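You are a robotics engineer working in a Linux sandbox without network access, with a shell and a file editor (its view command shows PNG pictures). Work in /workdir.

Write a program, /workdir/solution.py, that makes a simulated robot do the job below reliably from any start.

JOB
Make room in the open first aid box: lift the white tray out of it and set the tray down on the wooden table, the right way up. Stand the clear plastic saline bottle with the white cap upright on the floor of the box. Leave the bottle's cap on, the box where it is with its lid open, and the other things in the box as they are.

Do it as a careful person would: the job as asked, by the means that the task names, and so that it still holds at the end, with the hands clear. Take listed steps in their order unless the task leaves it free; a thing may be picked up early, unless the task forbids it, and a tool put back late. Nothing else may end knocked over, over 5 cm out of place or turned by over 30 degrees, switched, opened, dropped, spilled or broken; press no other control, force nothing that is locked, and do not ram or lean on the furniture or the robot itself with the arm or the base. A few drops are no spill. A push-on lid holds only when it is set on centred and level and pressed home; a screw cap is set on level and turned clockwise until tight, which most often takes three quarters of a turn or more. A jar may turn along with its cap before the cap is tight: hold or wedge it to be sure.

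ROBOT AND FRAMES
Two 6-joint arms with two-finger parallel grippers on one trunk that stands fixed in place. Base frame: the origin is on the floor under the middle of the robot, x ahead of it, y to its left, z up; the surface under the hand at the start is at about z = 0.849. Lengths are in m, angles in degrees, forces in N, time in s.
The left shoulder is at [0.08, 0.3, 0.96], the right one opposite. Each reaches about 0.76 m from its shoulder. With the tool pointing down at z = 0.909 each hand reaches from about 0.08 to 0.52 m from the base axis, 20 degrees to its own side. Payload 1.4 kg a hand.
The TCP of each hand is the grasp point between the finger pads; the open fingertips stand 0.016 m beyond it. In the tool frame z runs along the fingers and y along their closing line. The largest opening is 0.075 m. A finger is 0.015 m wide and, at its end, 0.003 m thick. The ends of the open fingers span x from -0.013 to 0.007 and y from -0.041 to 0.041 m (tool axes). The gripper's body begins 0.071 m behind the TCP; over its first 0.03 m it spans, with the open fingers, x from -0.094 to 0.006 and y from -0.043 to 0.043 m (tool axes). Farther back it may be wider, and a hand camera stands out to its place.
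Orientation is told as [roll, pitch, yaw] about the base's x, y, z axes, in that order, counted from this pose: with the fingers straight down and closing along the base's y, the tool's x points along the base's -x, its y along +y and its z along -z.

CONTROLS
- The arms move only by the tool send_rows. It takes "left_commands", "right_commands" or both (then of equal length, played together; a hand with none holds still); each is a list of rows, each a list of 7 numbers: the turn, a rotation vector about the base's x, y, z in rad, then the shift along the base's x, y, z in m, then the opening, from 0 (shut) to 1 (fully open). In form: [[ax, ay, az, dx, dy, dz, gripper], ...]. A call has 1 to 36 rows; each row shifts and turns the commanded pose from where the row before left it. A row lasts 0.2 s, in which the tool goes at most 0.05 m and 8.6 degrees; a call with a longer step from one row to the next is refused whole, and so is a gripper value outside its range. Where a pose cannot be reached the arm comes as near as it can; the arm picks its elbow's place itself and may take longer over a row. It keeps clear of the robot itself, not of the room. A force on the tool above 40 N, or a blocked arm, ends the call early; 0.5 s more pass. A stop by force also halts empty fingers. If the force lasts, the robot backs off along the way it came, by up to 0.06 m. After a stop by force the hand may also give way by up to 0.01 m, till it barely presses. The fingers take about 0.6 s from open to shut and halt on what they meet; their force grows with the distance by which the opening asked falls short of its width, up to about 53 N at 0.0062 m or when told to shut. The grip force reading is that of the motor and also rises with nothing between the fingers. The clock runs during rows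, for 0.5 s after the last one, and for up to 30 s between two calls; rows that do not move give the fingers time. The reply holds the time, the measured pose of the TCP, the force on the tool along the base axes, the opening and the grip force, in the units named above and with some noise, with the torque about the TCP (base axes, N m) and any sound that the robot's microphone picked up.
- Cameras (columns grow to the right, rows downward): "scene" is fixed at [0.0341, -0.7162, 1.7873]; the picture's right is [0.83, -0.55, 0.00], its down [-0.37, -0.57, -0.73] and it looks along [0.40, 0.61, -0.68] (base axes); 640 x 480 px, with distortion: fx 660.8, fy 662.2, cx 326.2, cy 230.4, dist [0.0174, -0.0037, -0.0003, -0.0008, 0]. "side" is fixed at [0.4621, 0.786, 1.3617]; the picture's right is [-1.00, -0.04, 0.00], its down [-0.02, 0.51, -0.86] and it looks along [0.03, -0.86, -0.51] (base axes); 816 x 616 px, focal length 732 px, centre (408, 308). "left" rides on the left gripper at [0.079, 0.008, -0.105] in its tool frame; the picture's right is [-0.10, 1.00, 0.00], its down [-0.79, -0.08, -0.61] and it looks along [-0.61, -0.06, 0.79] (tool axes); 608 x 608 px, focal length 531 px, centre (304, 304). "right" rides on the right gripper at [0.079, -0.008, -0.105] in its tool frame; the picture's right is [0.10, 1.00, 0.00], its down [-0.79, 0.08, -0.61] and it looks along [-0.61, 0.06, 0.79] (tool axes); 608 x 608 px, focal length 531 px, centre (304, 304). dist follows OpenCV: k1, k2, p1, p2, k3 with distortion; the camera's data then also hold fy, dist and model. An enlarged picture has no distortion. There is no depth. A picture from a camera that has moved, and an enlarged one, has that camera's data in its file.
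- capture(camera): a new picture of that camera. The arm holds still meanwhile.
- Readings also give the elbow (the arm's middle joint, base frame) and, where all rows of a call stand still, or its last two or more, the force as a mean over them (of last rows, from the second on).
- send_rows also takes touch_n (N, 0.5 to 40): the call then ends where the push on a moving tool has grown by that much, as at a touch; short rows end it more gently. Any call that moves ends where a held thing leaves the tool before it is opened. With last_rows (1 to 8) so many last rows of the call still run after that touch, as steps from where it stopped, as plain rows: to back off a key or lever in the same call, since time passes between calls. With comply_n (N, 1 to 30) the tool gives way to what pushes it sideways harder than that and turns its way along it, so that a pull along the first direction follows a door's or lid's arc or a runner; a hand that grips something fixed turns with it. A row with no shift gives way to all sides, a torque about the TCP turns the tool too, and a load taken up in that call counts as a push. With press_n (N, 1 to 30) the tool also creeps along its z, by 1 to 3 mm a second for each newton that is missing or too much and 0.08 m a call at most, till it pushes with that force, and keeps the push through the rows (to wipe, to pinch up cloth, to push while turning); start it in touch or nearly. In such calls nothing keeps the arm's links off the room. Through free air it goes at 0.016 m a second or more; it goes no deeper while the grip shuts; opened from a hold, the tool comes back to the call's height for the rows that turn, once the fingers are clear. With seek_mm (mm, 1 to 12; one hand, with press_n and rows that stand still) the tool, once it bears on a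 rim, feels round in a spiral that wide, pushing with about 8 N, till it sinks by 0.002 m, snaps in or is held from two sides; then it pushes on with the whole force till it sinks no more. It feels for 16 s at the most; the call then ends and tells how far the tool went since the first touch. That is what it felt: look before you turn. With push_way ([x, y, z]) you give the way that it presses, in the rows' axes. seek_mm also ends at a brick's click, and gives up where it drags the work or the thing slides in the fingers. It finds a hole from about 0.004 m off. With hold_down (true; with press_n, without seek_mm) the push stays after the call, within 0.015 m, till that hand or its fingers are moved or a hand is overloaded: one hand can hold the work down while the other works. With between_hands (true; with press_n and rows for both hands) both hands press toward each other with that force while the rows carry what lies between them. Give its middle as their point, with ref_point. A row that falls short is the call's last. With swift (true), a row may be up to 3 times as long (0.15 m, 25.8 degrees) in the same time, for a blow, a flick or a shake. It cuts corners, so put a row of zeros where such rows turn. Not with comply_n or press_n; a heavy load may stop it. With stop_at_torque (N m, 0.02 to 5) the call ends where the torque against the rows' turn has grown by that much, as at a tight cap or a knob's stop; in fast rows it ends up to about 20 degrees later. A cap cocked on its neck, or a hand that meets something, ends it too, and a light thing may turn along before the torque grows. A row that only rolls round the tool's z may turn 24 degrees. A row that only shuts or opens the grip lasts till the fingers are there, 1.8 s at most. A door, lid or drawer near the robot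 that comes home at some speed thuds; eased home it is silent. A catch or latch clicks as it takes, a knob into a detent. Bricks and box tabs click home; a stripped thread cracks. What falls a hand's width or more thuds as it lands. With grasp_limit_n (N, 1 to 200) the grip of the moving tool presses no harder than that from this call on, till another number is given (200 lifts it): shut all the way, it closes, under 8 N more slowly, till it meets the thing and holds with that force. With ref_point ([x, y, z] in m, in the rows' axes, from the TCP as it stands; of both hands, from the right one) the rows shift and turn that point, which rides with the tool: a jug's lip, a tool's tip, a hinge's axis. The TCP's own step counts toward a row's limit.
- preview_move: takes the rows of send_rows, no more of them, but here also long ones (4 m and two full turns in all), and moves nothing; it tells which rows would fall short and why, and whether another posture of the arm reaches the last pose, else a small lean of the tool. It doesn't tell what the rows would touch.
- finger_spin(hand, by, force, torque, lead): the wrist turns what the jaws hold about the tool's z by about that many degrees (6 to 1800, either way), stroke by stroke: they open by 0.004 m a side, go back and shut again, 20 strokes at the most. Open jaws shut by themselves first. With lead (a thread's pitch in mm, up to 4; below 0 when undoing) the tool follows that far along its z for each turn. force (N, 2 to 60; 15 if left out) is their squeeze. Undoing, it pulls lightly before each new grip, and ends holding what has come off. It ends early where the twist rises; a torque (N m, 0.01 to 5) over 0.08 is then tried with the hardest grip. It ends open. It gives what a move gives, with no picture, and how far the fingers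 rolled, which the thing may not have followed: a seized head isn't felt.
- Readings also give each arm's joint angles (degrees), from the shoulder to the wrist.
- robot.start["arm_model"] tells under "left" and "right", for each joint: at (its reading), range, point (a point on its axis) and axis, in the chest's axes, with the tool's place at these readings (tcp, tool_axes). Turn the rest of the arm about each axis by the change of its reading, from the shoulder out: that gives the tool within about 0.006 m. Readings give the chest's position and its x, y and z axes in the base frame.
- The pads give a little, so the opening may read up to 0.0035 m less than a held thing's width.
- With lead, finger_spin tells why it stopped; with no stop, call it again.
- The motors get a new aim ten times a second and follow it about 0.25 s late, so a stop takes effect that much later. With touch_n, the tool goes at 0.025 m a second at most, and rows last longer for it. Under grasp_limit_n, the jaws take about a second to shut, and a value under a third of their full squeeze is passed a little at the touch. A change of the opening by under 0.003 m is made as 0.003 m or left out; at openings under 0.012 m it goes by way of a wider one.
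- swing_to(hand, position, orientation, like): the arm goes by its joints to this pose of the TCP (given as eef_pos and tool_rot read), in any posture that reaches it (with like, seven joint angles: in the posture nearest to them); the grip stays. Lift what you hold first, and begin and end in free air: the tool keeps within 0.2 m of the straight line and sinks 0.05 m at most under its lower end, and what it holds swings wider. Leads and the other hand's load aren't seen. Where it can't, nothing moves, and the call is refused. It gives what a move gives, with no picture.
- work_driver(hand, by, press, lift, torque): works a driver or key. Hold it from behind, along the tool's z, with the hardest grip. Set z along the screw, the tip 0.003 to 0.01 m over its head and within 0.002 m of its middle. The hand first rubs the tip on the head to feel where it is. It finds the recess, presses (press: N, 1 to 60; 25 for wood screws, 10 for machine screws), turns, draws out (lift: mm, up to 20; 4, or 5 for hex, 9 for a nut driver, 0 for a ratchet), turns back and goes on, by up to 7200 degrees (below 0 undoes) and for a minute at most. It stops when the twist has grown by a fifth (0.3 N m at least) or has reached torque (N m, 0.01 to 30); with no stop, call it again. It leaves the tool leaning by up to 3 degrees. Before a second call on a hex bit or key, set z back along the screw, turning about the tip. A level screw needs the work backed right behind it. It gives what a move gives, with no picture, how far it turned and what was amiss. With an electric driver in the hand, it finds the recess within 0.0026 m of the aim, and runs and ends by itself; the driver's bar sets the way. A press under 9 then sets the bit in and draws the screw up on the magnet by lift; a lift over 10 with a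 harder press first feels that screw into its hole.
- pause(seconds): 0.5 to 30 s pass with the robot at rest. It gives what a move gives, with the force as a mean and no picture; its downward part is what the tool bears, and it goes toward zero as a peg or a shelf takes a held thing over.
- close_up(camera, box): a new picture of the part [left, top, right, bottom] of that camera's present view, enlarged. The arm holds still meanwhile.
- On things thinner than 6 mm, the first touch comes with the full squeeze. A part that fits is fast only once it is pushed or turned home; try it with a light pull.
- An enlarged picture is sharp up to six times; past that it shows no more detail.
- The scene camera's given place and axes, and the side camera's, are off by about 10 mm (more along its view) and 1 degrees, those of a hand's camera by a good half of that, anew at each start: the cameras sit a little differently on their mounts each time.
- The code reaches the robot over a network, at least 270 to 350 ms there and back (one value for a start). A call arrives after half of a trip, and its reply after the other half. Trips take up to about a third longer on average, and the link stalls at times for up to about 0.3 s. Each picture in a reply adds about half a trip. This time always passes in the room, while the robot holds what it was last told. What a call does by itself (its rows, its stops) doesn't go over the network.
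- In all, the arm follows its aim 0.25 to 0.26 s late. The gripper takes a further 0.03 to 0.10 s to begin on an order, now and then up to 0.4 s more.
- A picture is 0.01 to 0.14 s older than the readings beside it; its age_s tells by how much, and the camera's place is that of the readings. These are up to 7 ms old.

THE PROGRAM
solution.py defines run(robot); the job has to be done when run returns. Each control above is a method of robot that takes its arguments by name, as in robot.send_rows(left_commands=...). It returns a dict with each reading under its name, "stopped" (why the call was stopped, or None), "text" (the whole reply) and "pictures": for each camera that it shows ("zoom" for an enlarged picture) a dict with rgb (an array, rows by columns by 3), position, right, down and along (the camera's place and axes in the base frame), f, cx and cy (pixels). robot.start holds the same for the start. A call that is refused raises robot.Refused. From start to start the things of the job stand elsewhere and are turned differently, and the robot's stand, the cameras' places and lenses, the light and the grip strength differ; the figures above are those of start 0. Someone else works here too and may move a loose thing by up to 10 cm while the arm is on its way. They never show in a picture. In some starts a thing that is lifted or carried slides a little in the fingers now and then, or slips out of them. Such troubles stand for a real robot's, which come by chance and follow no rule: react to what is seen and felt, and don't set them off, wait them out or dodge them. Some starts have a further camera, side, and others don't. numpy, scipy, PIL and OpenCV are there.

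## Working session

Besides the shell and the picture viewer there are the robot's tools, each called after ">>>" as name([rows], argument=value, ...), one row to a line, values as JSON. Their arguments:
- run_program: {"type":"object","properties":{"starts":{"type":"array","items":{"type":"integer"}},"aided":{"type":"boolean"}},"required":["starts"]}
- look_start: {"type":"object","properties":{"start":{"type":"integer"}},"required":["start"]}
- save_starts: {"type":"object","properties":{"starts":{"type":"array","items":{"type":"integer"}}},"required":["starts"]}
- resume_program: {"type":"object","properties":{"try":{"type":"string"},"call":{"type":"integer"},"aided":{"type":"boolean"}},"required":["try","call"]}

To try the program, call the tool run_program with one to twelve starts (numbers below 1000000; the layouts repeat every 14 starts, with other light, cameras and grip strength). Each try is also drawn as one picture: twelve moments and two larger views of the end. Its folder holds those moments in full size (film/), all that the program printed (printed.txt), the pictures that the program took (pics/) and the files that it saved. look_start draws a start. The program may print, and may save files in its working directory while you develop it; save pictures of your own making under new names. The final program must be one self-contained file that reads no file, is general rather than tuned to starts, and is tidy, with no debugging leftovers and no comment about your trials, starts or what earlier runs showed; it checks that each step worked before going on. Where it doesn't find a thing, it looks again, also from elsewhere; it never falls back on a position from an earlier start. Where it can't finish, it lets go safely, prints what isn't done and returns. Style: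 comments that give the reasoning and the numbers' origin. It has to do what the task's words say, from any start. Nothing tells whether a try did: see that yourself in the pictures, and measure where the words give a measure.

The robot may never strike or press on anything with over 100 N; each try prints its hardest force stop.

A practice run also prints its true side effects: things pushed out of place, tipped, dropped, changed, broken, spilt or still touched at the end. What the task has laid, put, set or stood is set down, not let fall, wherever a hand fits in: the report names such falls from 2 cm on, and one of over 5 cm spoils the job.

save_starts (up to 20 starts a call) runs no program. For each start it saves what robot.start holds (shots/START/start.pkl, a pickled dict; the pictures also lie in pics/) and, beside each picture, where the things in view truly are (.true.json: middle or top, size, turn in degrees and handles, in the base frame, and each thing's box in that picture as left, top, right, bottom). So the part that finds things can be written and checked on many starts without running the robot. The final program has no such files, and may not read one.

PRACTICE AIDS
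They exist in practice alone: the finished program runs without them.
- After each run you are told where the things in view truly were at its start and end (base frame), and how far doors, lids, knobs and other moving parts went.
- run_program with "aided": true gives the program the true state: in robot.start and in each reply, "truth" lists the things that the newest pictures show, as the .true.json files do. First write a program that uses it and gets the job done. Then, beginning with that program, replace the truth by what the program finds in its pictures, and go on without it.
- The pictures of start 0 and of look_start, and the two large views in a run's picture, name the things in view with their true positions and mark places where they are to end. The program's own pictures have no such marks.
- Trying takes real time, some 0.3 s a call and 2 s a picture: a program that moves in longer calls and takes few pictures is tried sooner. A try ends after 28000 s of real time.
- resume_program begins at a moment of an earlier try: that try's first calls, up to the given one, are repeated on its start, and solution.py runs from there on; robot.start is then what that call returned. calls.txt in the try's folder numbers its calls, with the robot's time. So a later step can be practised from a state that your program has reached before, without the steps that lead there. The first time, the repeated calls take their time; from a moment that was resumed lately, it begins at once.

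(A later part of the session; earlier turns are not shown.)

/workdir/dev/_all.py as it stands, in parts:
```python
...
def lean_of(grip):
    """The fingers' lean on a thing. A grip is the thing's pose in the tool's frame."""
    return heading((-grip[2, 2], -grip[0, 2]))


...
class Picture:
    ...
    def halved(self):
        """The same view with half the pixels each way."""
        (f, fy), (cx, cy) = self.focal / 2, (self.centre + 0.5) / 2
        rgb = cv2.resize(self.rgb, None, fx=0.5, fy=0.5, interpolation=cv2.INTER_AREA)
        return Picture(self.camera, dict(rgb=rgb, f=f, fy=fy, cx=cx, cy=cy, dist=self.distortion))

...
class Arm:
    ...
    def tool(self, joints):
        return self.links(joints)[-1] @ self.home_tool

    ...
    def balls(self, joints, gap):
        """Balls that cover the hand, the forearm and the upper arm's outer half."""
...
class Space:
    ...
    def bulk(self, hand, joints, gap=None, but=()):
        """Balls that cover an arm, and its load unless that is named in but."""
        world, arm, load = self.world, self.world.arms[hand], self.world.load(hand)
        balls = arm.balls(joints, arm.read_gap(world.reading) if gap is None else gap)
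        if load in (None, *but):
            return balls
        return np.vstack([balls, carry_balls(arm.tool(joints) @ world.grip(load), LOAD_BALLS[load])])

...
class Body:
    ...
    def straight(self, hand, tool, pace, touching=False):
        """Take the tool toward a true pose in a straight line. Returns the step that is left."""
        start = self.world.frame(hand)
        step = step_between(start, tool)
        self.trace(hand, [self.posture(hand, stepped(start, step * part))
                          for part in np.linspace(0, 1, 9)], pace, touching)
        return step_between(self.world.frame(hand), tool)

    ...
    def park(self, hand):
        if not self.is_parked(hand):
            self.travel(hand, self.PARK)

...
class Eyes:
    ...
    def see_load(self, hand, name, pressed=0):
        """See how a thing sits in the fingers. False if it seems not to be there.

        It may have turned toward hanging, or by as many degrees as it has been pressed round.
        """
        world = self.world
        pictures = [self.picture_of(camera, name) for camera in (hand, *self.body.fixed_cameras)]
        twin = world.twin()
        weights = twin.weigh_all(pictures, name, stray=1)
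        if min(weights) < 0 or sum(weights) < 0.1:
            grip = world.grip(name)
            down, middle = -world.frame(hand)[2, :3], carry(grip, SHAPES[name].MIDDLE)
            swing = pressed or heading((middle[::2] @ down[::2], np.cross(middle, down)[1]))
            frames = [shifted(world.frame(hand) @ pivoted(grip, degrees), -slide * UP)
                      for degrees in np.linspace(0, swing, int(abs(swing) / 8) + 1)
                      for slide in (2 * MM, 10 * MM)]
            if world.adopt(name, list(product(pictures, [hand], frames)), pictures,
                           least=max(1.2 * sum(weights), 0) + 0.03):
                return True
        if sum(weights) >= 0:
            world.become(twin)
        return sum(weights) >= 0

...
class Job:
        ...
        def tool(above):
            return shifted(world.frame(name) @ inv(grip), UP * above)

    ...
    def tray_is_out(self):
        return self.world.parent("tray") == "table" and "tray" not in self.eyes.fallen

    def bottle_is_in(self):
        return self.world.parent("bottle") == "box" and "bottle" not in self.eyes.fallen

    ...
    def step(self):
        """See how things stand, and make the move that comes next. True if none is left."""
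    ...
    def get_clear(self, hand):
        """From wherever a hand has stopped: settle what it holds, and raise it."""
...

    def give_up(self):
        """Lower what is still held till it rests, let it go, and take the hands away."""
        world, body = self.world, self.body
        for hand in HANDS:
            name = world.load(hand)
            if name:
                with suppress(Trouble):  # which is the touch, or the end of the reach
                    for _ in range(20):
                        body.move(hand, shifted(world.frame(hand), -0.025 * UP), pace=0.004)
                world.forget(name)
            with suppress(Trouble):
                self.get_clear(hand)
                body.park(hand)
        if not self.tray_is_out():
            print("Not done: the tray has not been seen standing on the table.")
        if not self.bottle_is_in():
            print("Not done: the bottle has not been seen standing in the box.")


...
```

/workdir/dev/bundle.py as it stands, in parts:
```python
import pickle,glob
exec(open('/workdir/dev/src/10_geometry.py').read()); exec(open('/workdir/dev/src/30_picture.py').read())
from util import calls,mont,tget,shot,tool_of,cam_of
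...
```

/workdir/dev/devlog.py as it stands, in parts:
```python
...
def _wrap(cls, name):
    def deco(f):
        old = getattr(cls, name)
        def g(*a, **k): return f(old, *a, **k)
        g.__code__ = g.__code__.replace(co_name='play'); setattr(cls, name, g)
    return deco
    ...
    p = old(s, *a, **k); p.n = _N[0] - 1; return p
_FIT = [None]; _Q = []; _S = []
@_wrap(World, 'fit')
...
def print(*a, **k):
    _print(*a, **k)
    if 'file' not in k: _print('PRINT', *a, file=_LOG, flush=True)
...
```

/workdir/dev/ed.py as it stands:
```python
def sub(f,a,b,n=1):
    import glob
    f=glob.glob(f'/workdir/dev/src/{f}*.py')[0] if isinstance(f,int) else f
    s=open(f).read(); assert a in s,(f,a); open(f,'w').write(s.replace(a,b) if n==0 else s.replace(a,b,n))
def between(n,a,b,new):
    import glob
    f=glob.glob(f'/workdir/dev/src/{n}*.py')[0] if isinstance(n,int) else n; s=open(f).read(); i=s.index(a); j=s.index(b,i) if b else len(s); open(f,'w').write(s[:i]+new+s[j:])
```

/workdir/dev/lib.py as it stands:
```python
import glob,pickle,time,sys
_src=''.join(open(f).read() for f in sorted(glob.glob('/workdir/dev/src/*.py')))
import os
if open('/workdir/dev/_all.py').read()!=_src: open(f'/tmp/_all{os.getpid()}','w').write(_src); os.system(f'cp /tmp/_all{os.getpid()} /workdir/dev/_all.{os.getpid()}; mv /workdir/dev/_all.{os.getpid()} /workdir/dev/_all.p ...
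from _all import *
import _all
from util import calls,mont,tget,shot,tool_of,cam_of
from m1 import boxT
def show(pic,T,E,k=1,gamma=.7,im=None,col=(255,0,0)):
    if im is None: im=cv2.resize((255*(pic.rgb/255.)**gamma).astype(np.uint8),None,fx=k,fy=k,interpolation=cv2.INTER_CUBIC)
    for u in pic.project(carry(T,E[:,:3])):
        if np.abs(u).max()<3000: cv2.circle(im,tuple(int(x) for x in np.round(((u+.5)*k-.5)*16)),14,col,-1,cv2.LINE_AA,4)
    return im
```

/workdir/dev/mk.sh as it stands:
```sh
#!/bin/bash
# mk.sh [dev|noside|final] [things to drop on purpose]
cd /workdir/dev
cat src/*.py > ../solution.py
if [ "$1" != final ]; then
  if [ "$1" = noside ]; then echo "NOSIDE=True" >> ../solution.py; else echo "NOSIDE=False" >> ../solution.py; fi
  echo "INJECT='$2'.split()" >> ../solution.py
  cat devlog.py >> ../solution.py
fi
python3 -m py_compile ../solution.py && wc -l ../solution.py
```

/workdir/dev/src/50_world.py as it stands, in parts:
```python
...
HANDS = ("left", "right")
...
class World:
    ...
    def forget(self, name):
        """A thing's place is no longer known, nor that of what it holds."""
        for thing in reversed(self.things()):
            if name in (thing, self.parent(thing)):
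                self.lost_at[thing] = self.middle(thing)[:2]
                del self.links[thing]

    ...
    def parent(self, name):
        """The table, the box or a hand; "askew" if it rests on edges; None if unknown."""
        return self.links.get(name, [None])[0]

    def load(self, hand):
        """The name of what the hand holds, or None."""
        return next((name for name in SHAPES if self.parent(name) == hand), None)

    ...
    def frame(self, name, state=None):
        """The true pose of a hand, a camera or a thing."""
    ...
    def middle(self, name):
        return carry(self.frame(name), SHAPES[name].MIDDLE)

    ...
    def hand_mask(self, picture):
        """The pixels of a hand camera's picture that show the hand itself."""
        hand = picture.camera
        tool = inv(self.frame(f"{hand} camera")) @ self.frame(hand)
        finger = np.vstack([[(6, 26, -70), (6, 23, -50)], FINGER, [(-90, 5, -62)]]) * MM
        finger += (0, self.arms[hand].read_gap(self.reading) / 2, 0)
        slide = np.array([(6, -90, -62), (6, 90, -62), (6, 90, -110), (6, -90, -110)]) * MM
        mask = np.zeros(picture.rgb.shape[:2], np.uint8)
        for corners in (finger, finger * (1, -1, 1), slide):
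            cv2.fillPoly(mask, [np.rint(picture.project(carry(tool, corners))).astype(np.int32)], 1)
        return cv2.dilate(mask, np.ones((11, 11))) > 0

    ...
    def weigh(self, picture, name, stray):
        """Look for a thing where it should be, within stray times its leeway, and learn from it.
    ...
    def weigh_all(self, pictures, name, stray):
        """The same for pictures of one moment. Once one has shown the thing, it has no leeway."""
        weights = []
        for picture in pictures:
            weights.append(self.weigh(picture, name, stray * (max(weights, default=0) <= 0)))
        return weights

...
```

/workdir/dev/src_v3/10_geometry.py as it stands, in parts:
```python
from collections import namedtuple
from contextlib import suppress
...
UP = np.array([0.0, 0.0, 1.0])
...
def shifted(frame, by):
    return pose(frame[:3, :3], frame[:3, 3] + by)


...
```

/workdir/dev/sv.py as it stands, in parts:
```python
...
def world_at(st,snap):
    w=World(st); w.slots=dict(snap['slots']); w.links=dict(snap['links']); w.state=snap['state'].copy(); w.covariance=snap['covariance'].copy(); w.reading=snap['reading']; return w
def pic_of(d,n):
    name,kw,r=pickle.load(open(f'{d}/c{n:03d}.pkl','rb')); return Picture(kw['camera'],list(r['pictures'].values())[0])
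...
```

View /workdir/tmp/a.png

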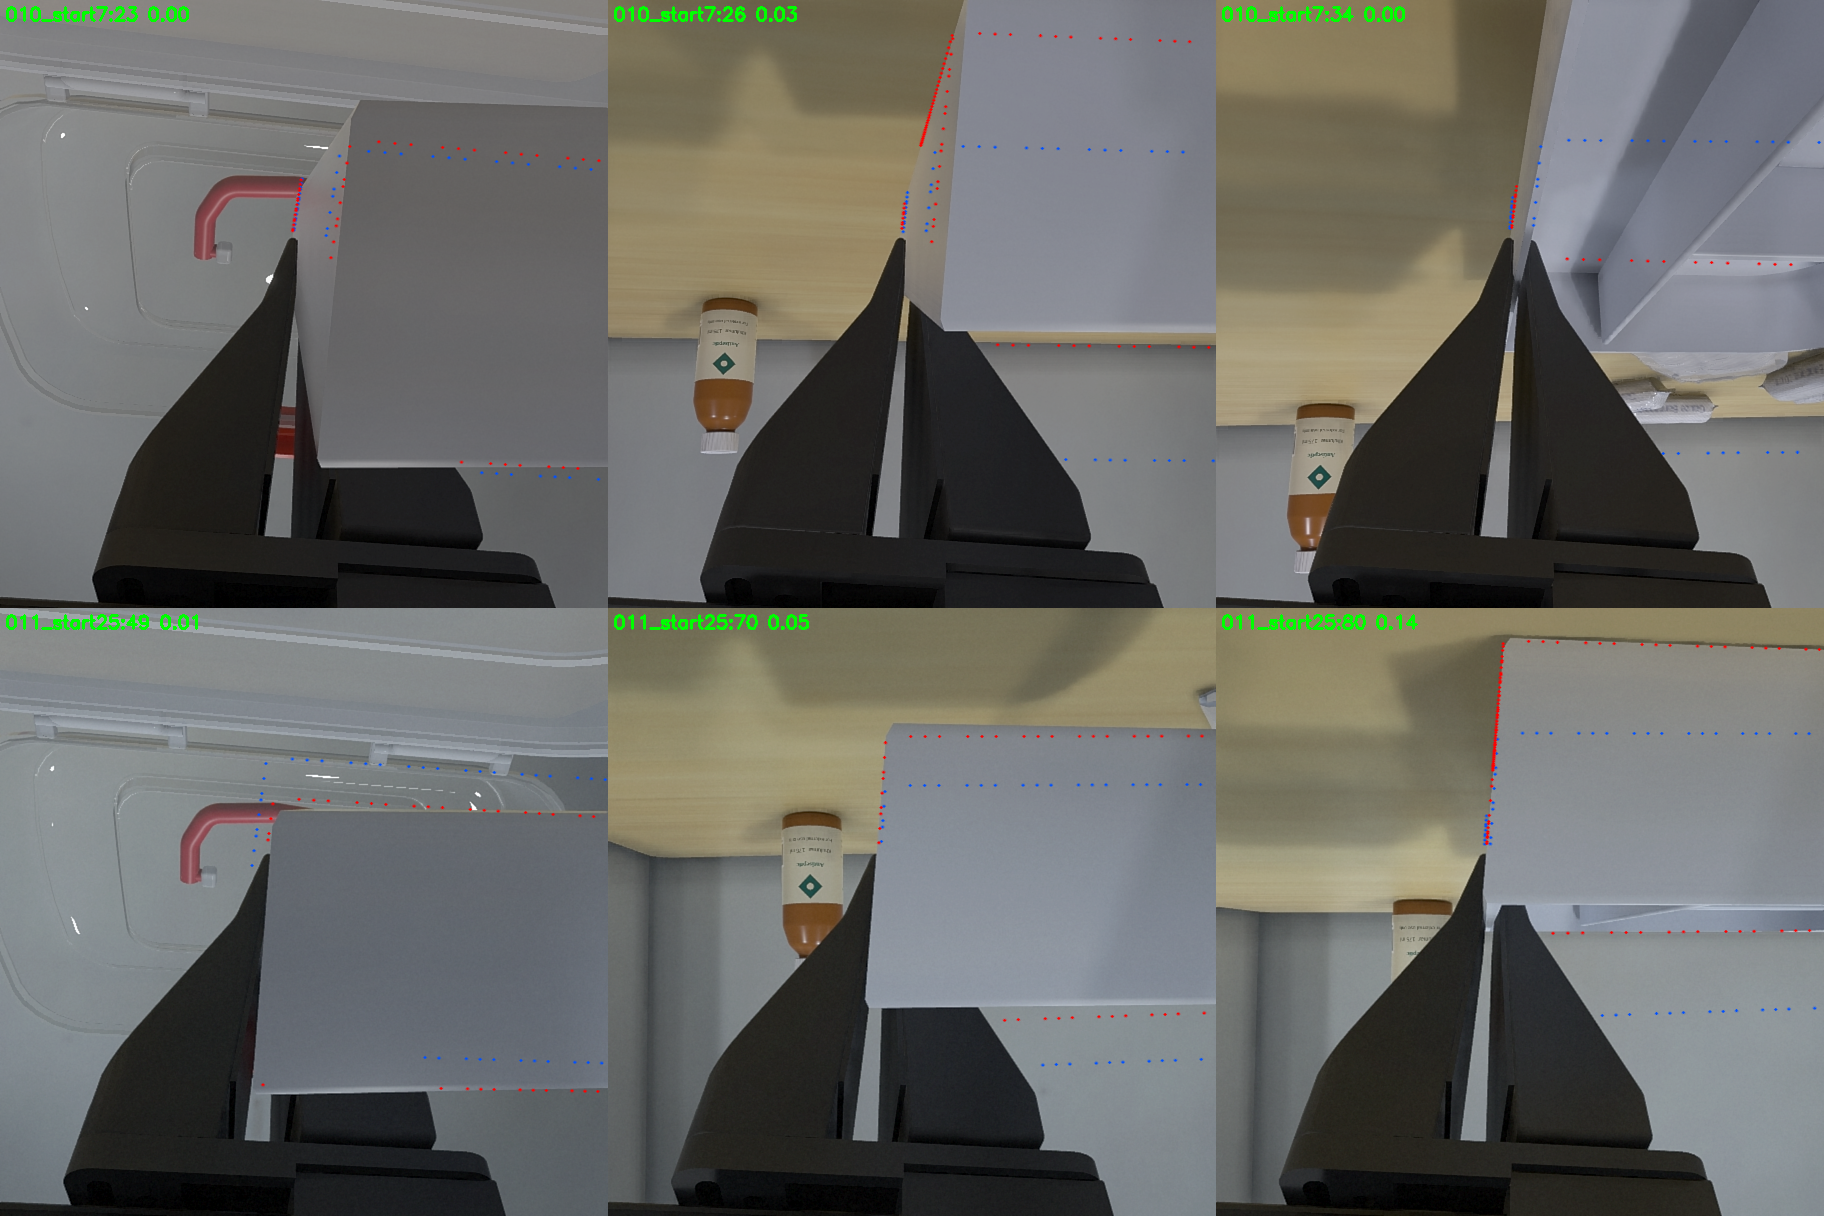

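```bash
cd /workdir/dev; export OMP_NUM_THREADS=1 OPENBLAS_NUM_THREADS=1; cat > t7c.py <<'E'
# re-fit logged hand-camera sights at three resolutions
from sv import *
np.set_printoptions(precision=0,suppress=True,linewidth=220)
NAME=sys.argv[1]
for r in sys.argv[2:]:
    d,S,st=load(r); done=set(); k=0
    for i,(n,cam,name,res,b,a,q) in enumerate(S):
        if name!=NAME or n is None or cam not in HANDS or n in done: continue
        done.add(n); pic=pic_of(d,n); o=[]
        w=world_at(st,b); dist=norm(w.middle(name)-w.frame(cam+' camera')[:3,3])
        if dist>.22: continue
        for lev in range(3):
            w=world_at(st,b); A=inv(w.frame(cam))@w.frame(name); F=[]
            old=w.fit_thing
            def ft(*a): F.append(old(*a)); return F[-1]
            w.fit_thing=ft; wt=w.weigh(pic,name,1); G=inv(w.frame(cam))@w.frame(name)
            o.append(f"{100*F[0].quality:.0f}/{F[0].count} {inv(G)[:3,3]*1e3} {lean_of(G):.0f}" if F else '-'); pic=pic.halved()
        print(r[4:],i,w.parent(name)[0],f'{dist:.2f}',' | '.join(o))
E
sed -i 's/np.ones((11, 11))) > 0/np.ones((len(mask) \/\/ 55,) * 2)) > 0/' src/50_world.py
(python3 t7c.py tray 010_start12 010_start7 011_start14 > /tmp/a.txt &  python3 t7c.py tray 011_start20  011_start25 > /tmp/b.txt; wait); cat /tmp/a.txt /tmp/b.txt | sed 's/  */ /g; s/\. / /g; s/\.\]/]/g'
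```

```text
start12 19 b 0.17 26/156 [ 1 -61 81] 46 | 29/157 [ -1 -64 82] 46 | 29/158 [ -2 -65 82] 46
start12 20 b 0.17 40/180 [-11 -63 56] 48 | 41/185 [-12 -65 58] 48 | 34/187 [-11 -65 58] 48
start12 21 b 0.16 35/62 [-10 -63 24] 48 | 21/61 [-11 -63 23] 48 | 11/73 [-11 -63 23] 48
start12 22 l 0.16 48/74 [-12 -62 22] 49 | 74/66 [-13 -62 22] 48 | 71/65 [-13 -62 22] 47
start12 30 l 0.16 49/75 [-13 -62 22] 48 | 68/66 [-13 -62 22] 48 | 61/65 [-12 -62 21] 48
start12 33 l 0.16 37/75 [-13 -62 22] 48 | 64/68 [-13 -62 22] 48 | 64/65 [-13 -62 22] 48
start12 39 l 0.16 35/75 [-14 -61 22] 48 | 64/66 [-14 -61 22] 48 | 65/66 [-14 -61 22] 48
start12 53 l 0.16 47/61 [-12 -62 22] 49 | 64/67 [-14 -62 22] 49 | 64/67 [-14 -62 22] 49
start12 67 l 0.16 35/64 [-14 -61 22] 48 | 62/68 [-14 -62 22] 49 | 61/67 [-14 -62 22] 48
start12 69 l 0.16 31/64 [-14 -62 22] 48 | 57/68 [-14 -62 22] 48 | 57/67 [-14 -62 22] 48
start7 19 b 0.15 31/123 [ -2 -60 82] 64 | 31/128 [ -2 -62 84] 64 | 30/131 [ -0 -62 84] 64
start7 20 b 0.14 - | - | -
start7 23 r 0.14 24/45 [ 2 -61 29] 64 | 40/46 [ 5 -61 30] 63 | 62/33 [ 5 -61 30] 63
start7 26 r 0.14 33/82 [ 2 -62 30] 56 | 40/42 [ 4 -62 23] 72 | 47/25 [ 4 -61 22] 72
start7 32 r 0.14 32/88 [ 1 -62 29] 55 | 49/91 [ 4 -63 30] 55 | 36/20 [ 4 -61 22] 71
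start7 34 r 0.14 24/26 [ 2 -62 22] 67 | 35/27 [ 2 -62 23] 66 | 37/27 [ 2 -62 23] 66
start14 20 b 0.17 19/165 [-10 -62 83] 36 | 23/164 [-10 -62 84] 36 | 27/165 [-10 -63 84] 36
start14 23 b 0.16 21/195 [-12 -63 54] 36 | 26/195 [-13 -64 54] 36 | 27/190 [-13 -64 54] 36
start14 26 b 0.15 30/126 [-12 -63 26] 36 | 31/131 [-13 -64 26] 36 | 28/121 [-11 -61 25] 36
start14 49 b 0.17 20/165 [ -9 -63 84] 36 | 24/161 [ -9 -63 84] 36 | 27/160 [ -9 -63 84] 36
start14 52 b 0.16 21/195 [-12 -63 53] 36 | 27/195 [-13 -63 53] 36 | 28/192 [-13 -64 53] 36
start14 55 b 0.15 25/120 [-12 -63 24] 36 | 27/121 [-12 -61 24] 36 | 26/119 [-12 -61 23] 36
start14 56 l 0.15 41/128 [-11 -61 26] 38 | 41/127 [-11 -61 26] 38 | 38/126 [-11 -61 26] 38
start14 59 l 0.15 39/127 [-11 -61 25] 37 | 42/130 [-11 -61 25] 37 | 35/131 [-11 -61 25] 37
start14 66 l 0.15 41/127 [-11 -61 25] 37 | 42/126 [-11 -61 25] 37 | 32/134 [-11 -61 25] 37
start14 69 l 0.15 40/127 [-11 -61 25] 37 | 40/126 [-11 -61 25] 37 | 31/134 [-11 -61 25] 37
start20 17 b 0.16 20/170 [ 3 -57 76] 47 | 21/165 [ 5 -50 75] 47 | 24/162 [ 5 -51 75] 47
start20 20 b 0.15 22/162 [ 0 -57 51] 47 | 26/160 [ 2 -56 50] 47 | 27/157 [ -1 -60 52] 47
start20 48 b 0.16 30/161 [ -1 -59 82] 48 | 29/161 [ -1 -59 82] 47 | 30/159 [ -1 -59 82] 48
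start20 49 b 0.15 34/153 [ 1 -62 51] 48 | 36/158 [ 0 -63 51] 48 | 36/155 [ 1 -63 51] 48
start20 51 l 0.15 44/51 [ -0 -61 29] 52 | 65/50 [ -0 -61 29] 52 | 68/50 [ -0 -61 29] 52
start20 64 l 0.15 44/51 [ -0 -61 25] 49 | 62/56 [ 0 -61 29] 49 | 57/47 [ 3 -61 27] 49
start20 70 l 0.15 36/89 [ -1 -55 21] 46 | 40/105 [ -0 -55 21] 46 | 47/107 [ 6 -55 24] 47
start20 77 l 0.15 46/118 [ 1 -56 33] 50 | 54/111 [ 1 -56 33] 50 | 52/115 [ 1 -56 33] 50
start20 84 l 0.14 43/93 [ 6 -55 29] 51 | 47/107 [ 8 -55 30] 51 | 51/87 [ 10 -55 29] 52
start25 17 b 0.15 28/157 [ 2 -66 80] 59 | 34/151 [ 2 -66 80] 59 | 30/151 [ 2 -67 80] 59
start25 18 b 0.14 25/104 [ 0 -62 50] 60 | 19/106 [ 0 -62 51] 60 | 12/40 [ 0 -62 51] 60
start25 43 b 0.15 27/152 [ 1 -63 84] 59 | 41/150 [ 1 -64 84] 59 | 33/151 [ 1 -64 83] 59
start25 44 b 0.14 28/122 [ 1 -62 53] 60 | 22/125 [ 0 -62 53] 60 | 14/110 [ 1 -62 54] 60
start25 49 r 0.14 33/32 [ 2 -58 25] 63 | 51/32 [ 2 -58 25] 63 | 49/32 [ 2 -58 25] 63
start25 70 r 0.14 54/48 [ 1 -60 28] 61 | 58/48 [ 1 -60 28] 61 | 59/49 [ 1 -60 28] 61
start25 77 r 0.14 59/43 [ 1 -60 27] 59 | 67/42 [ 1 -60 27] 59 | 66/41 [ 1 -60 27] 59
start25 80 r 0.14 70/96 [ 3 -60 30] 54 | 72/96 [ 3 -60 30] 54 | 72/100 [ 3 -60 30] 54
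```

```bash
cd /workdir/dev; export OMP_NUM_THREADS=1 OPENBLAS_NUM_THREADS=1; (python3 t7c.py bottle 010_start12 010_start4 > /tmp/a.txt &  python3 t7c.py bottle 010_start13  010_start8 > /tmp/b.txt; wait); cat /tmp/a.txt /tmp/b.txt | sed 's/  */ /g; s/\. / /g; s/\.\]/]/g'
```

```text
start12 78 t 0.15 39/74 [ 1 -2 184] 65 | 43/72 [ 2 -2 184] 65 | 48/72 [ 2 -2 184] 65
start12 79 t 0.14 56/74 [ -1 1 159] 65 | 60/72 [ -1 1 159] 65 | 58/73 [ -1 1 159] 65
start12 80 t 0.13 55/102 [ -1 0 129] 65 | 58/104 [ -1 0 129] 65 | 50/101 [ -0 0 129] 65
start12 105 t 0.16 43/72 [ 1 -1 187] 64 | 43/71 [ 1 -1 187] 64 | 48/69 [ 1 -1 187] 64
start12 106 t 0.14 60/75 [ 0 2 157] 65 | 62/75 [ 0 1 157] 65 | 59/73 [ 0 1 157] 65
start12 107 t 0.13 55/102 [ -1 -0 129] 65 | 58/102 [ -1 -1 129] 65 | 51/101 [ -1 -1 129] 65
start12 108 r 0.13 48/66 [ -2 -1 128] 64 | 54/68 [ -2 -1 128] 64 | 55/68 [ -2 -1 127] 64
start12 111 r 0.13 67/65 [ -2 -0 128] 65 | 68/63 [ -2 -0 128] 65 | 69/65 [ -2 -0 128] 65
start12 117 r 0.13 62/65 [ -1 -0 128] 65 | 62/63 [ -1 -0 128] 65 | 62/66 [ -1 -0 128] 65
start12 120 r 0.13 53/65 [ -1 -0 128] 65 | 54/67 [ -1 -0 128] 65 | 58/67 [ -1 -0 128] 65
start12 128 r 0.19 35/29 [ 10 2 125] -47 | 45/29 [ 10 -0 125] -48 | 49/30 [ 10 1 126] -47
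start12 135 r 0.18 3/31 [ 7 1 119] -47 | 25/51 [ 9 1 118] -47 | 35/53 [ 9 1 118] -47
start12 156 r 0.13 67/64 [ 0 -0 128] 65 | 69/63 [ 0 -0 128] 65 | 68/65 [ 0 -0 128] 65
start12 162 r 0.13 60/65 [ 0 -0 128] 65 | 63/63 [ -0 -0 128] 65 | 63/66 [ -0 -0 128] 65
start12 165 r 0.13 55/61 [ -0 -0 128] 65 | 54/62 [ -0 -0 128] 65 | 53/63 [ -0 -0 128] 65
start12 173 r 0.19 27/31 [ 9 1 128] -47 | 41/32 [ 11 2 126] -48 | 56/34 [ 11 1 127] -48
start4 58 t 0.16 45/80 [ -3 -2 182] 64 | 50/80 [ -3 -2 183] 64 | 48/80 [ -3 -2 183] 64
start4 59 t 0.15 49/83 [ -2 -1 157] 65 | 48/81 [ -2 -1 157] 65 | 49/80 [ -3 -2 158] 65
start4 60 t 0.14 59/125 [ -0 1 128] 65 | 58/124 [ -0 1 128] 65 | 51/122 [ 0 1 128] 65
start4 61 l 0.14 52/82 [ -0 0 129] 65 | 54/84 [ -0 0 129] 65 | 51/87 [ -0 0 129] 65
start4 64 l 0.14 47/82 [ -0 -0 129] 65 | 51/84 [ -0 -0 129] 65 | 53/96 [ -0 0 129] 65
start4 70 l 0.14 46/84 [ -0 0 129] 65 | 50/84 [ -0 0 129] 65 | 50/95 [ -0 0 129] 65
start4 73 l 0.14 44/70 [ -0 0 129] 65 | 47/73 [ -0 0 129] 65 | 48/85 [ -0 0 129] 65
start13 45 t 0.18 53/60 [ 12 -7 194] 49 | 58/59 [ 12 -7 194] 49 | 59/58 [ 12 -7 194] 49
start13 46 t 0.16 47/100 [ 0 -1 161] 50 | 51/99 [ 0 -1 161] 50 | 52/99 [ 0 -1 161] 50
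start13 47 t 0.14 57/103 [ 1 -1 130] 50 | 63/105 [ 0 -1 130] 50 | 57/103 [ 0 -1 130] 50
start13 48 l 0.14 56/75 [ 0 -0 128] 50 | 61/74 [ 0 0 128] 50 | 59/77 [ 0 0 128] 49
start13 51 l 0.14 40/73 [ 0 -0 128] 50 | 43/74 [ 0 -0 128] 50 | 43/79 [ 0 0 128] 50
start13 57 l 0.14 45/74 [ 0 -0 128] 50 | 50/74 [ 0 -0 128] 50 | 51/81 [ 0 -0 128] 50
start13 60 l 0.14 50/74 [ 0 -0 128] 50 | 55/74 [ 0 -0 128] 50 | 56/78 [ 0 -0 128] 50
start13 62 l 0.14 43/48 [ 0 -0 128] 50 | 50/48 [ 0 -0 128] 50 | 54/51 [ 0 -0 128] 50
start8 51 t 0.17 49/81 [ 3 1 185] 59 | 51/80 [ 3 1 185] 59 | 50/78 [ 2 1 185] 60
start8 52 t 0.16 53/79 [ -0 -1 159] 60 | 50/79 [ -0 -1 159] 60 | 48/77 [ -0 -1 159] 60
start8 53 t 0.15 57/113 [ -1 1 129] 60 | 54/113 [ -1 1 129] 60 | 48/107 [ -1 1 129] 60
start8 54 l 0.15 48/72 [ -1 -0 131] 61 | 46/71 [ -1 -0 131] 60 | 50/79 [ -0 -0 131] 61
start8 57 l 0.15 40/73 [ -0 -0 131] 60 | 43/75 [ -0 0 131] 60 | 45/77 [ -0 -0 131] 60
start8 64 l 0.15 38/72 [ 0 -0 131] 60 | 40/72 [ 0 -0 131] 60 | 40/79 [ 0 -0 131] 60
start8 67 l 0.15 41/68 [ 0 -0 131] 60 | 46/69 [ 0 -0 131] 60 | 50/70 [ 0 -0 131] 60
start8 80 l 0.21 0/0 [ 7 -10 132] -45 | 0/0 [ 7 -10 132] -45 | 0/0 [ 7 -10 132] -45
```

```bash
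cd /workdir/dev; export OMP_NUM_THREADS=1 OPENBLAS_NUM_THREADS=1; python3 - <<'E'
from ed import *
sub(80,'''        twin = world.twin()
        weights = twin.weigh_all(pictures, name, stray=1)
''','''        pictures[0] = pictures[0].halved()  # this near, a millimetre is up to nine pixels
        twin = world.twin()
        weights = twin.weigh_all(pictures, name, stray=1)
''')
sub(60,'''        if load in (None, *but):
            return balls
        return np.vstack(''','''        if load is None:
            return balls
        if load in but:  # where there is room for it, there is for the fingertips
            return balls[norm(balls[:, :3] - arm.tool(joints)[:3, 3], axis=1) > 0.025]
        return np.vstack(''')
between(90,'    def give_up(self):',None,'''    def lower_to_rest(self, hand):
        """Go straight down till the hand stays behind its aim."""
        aim = self.world.frame(hand)
        while aim[2, 3] > self.world.frame("table")[2, 3]:
            aim = shifted(aim, -0.01 * UP)
            if self.body.straight(hand, aim, 0.004, touching=True)[5] < -0.01:
                return

    def give_up(self):
        """Set down what is still held, take the hands away, and tell what isn't done."""
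        for hand in HANDS:
            if self.world.load(hand):
                with suppress(Trouble):
                    self.lower_to_rest(hand)
                self.world.forget(self.world.load(hand))
            with suppress(Trouble):
                self.get_clear(hand)
                self.body.park(hand)
        if not self.tray_is_out():
            print("Not done: the tray has not been seen standing on the table.")
        if not self.bottle_is_in():
            print("Not done: the bottle has not been seen standing in the box.")


def run(robot):
    job, troubles = Job(robot), Counter()
    for _ in range(12):  # the job takes three steps; the others are for troubles
        try:
            if job.step():
                print("Done: the tray is on the table and the bottle stands in the box.")
                return
        except Trouble as trouble:
            print(f"Trouble: {trouble}.")
            troubles[str(trouble)] += 1
            if troubles[str(trouble)] == 4:  # that is no longer chance
                break
    job.give_up()
''')
sub('/workdir/dev/src/10_geometry.py','from collections import namedtuple','from collections import Counter, namedtuple')
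sub('/workdir/dev/devlog.py','''_FIT = [None]''','''@_wrap(Picture, 'halved')
def _halved(old, s):
    p = old(s); p.n = getattr(s, 'n', None); return p
_FIT = [None]''')
E
./mk.sh dev
```

```text
2052 ../solution.py
```

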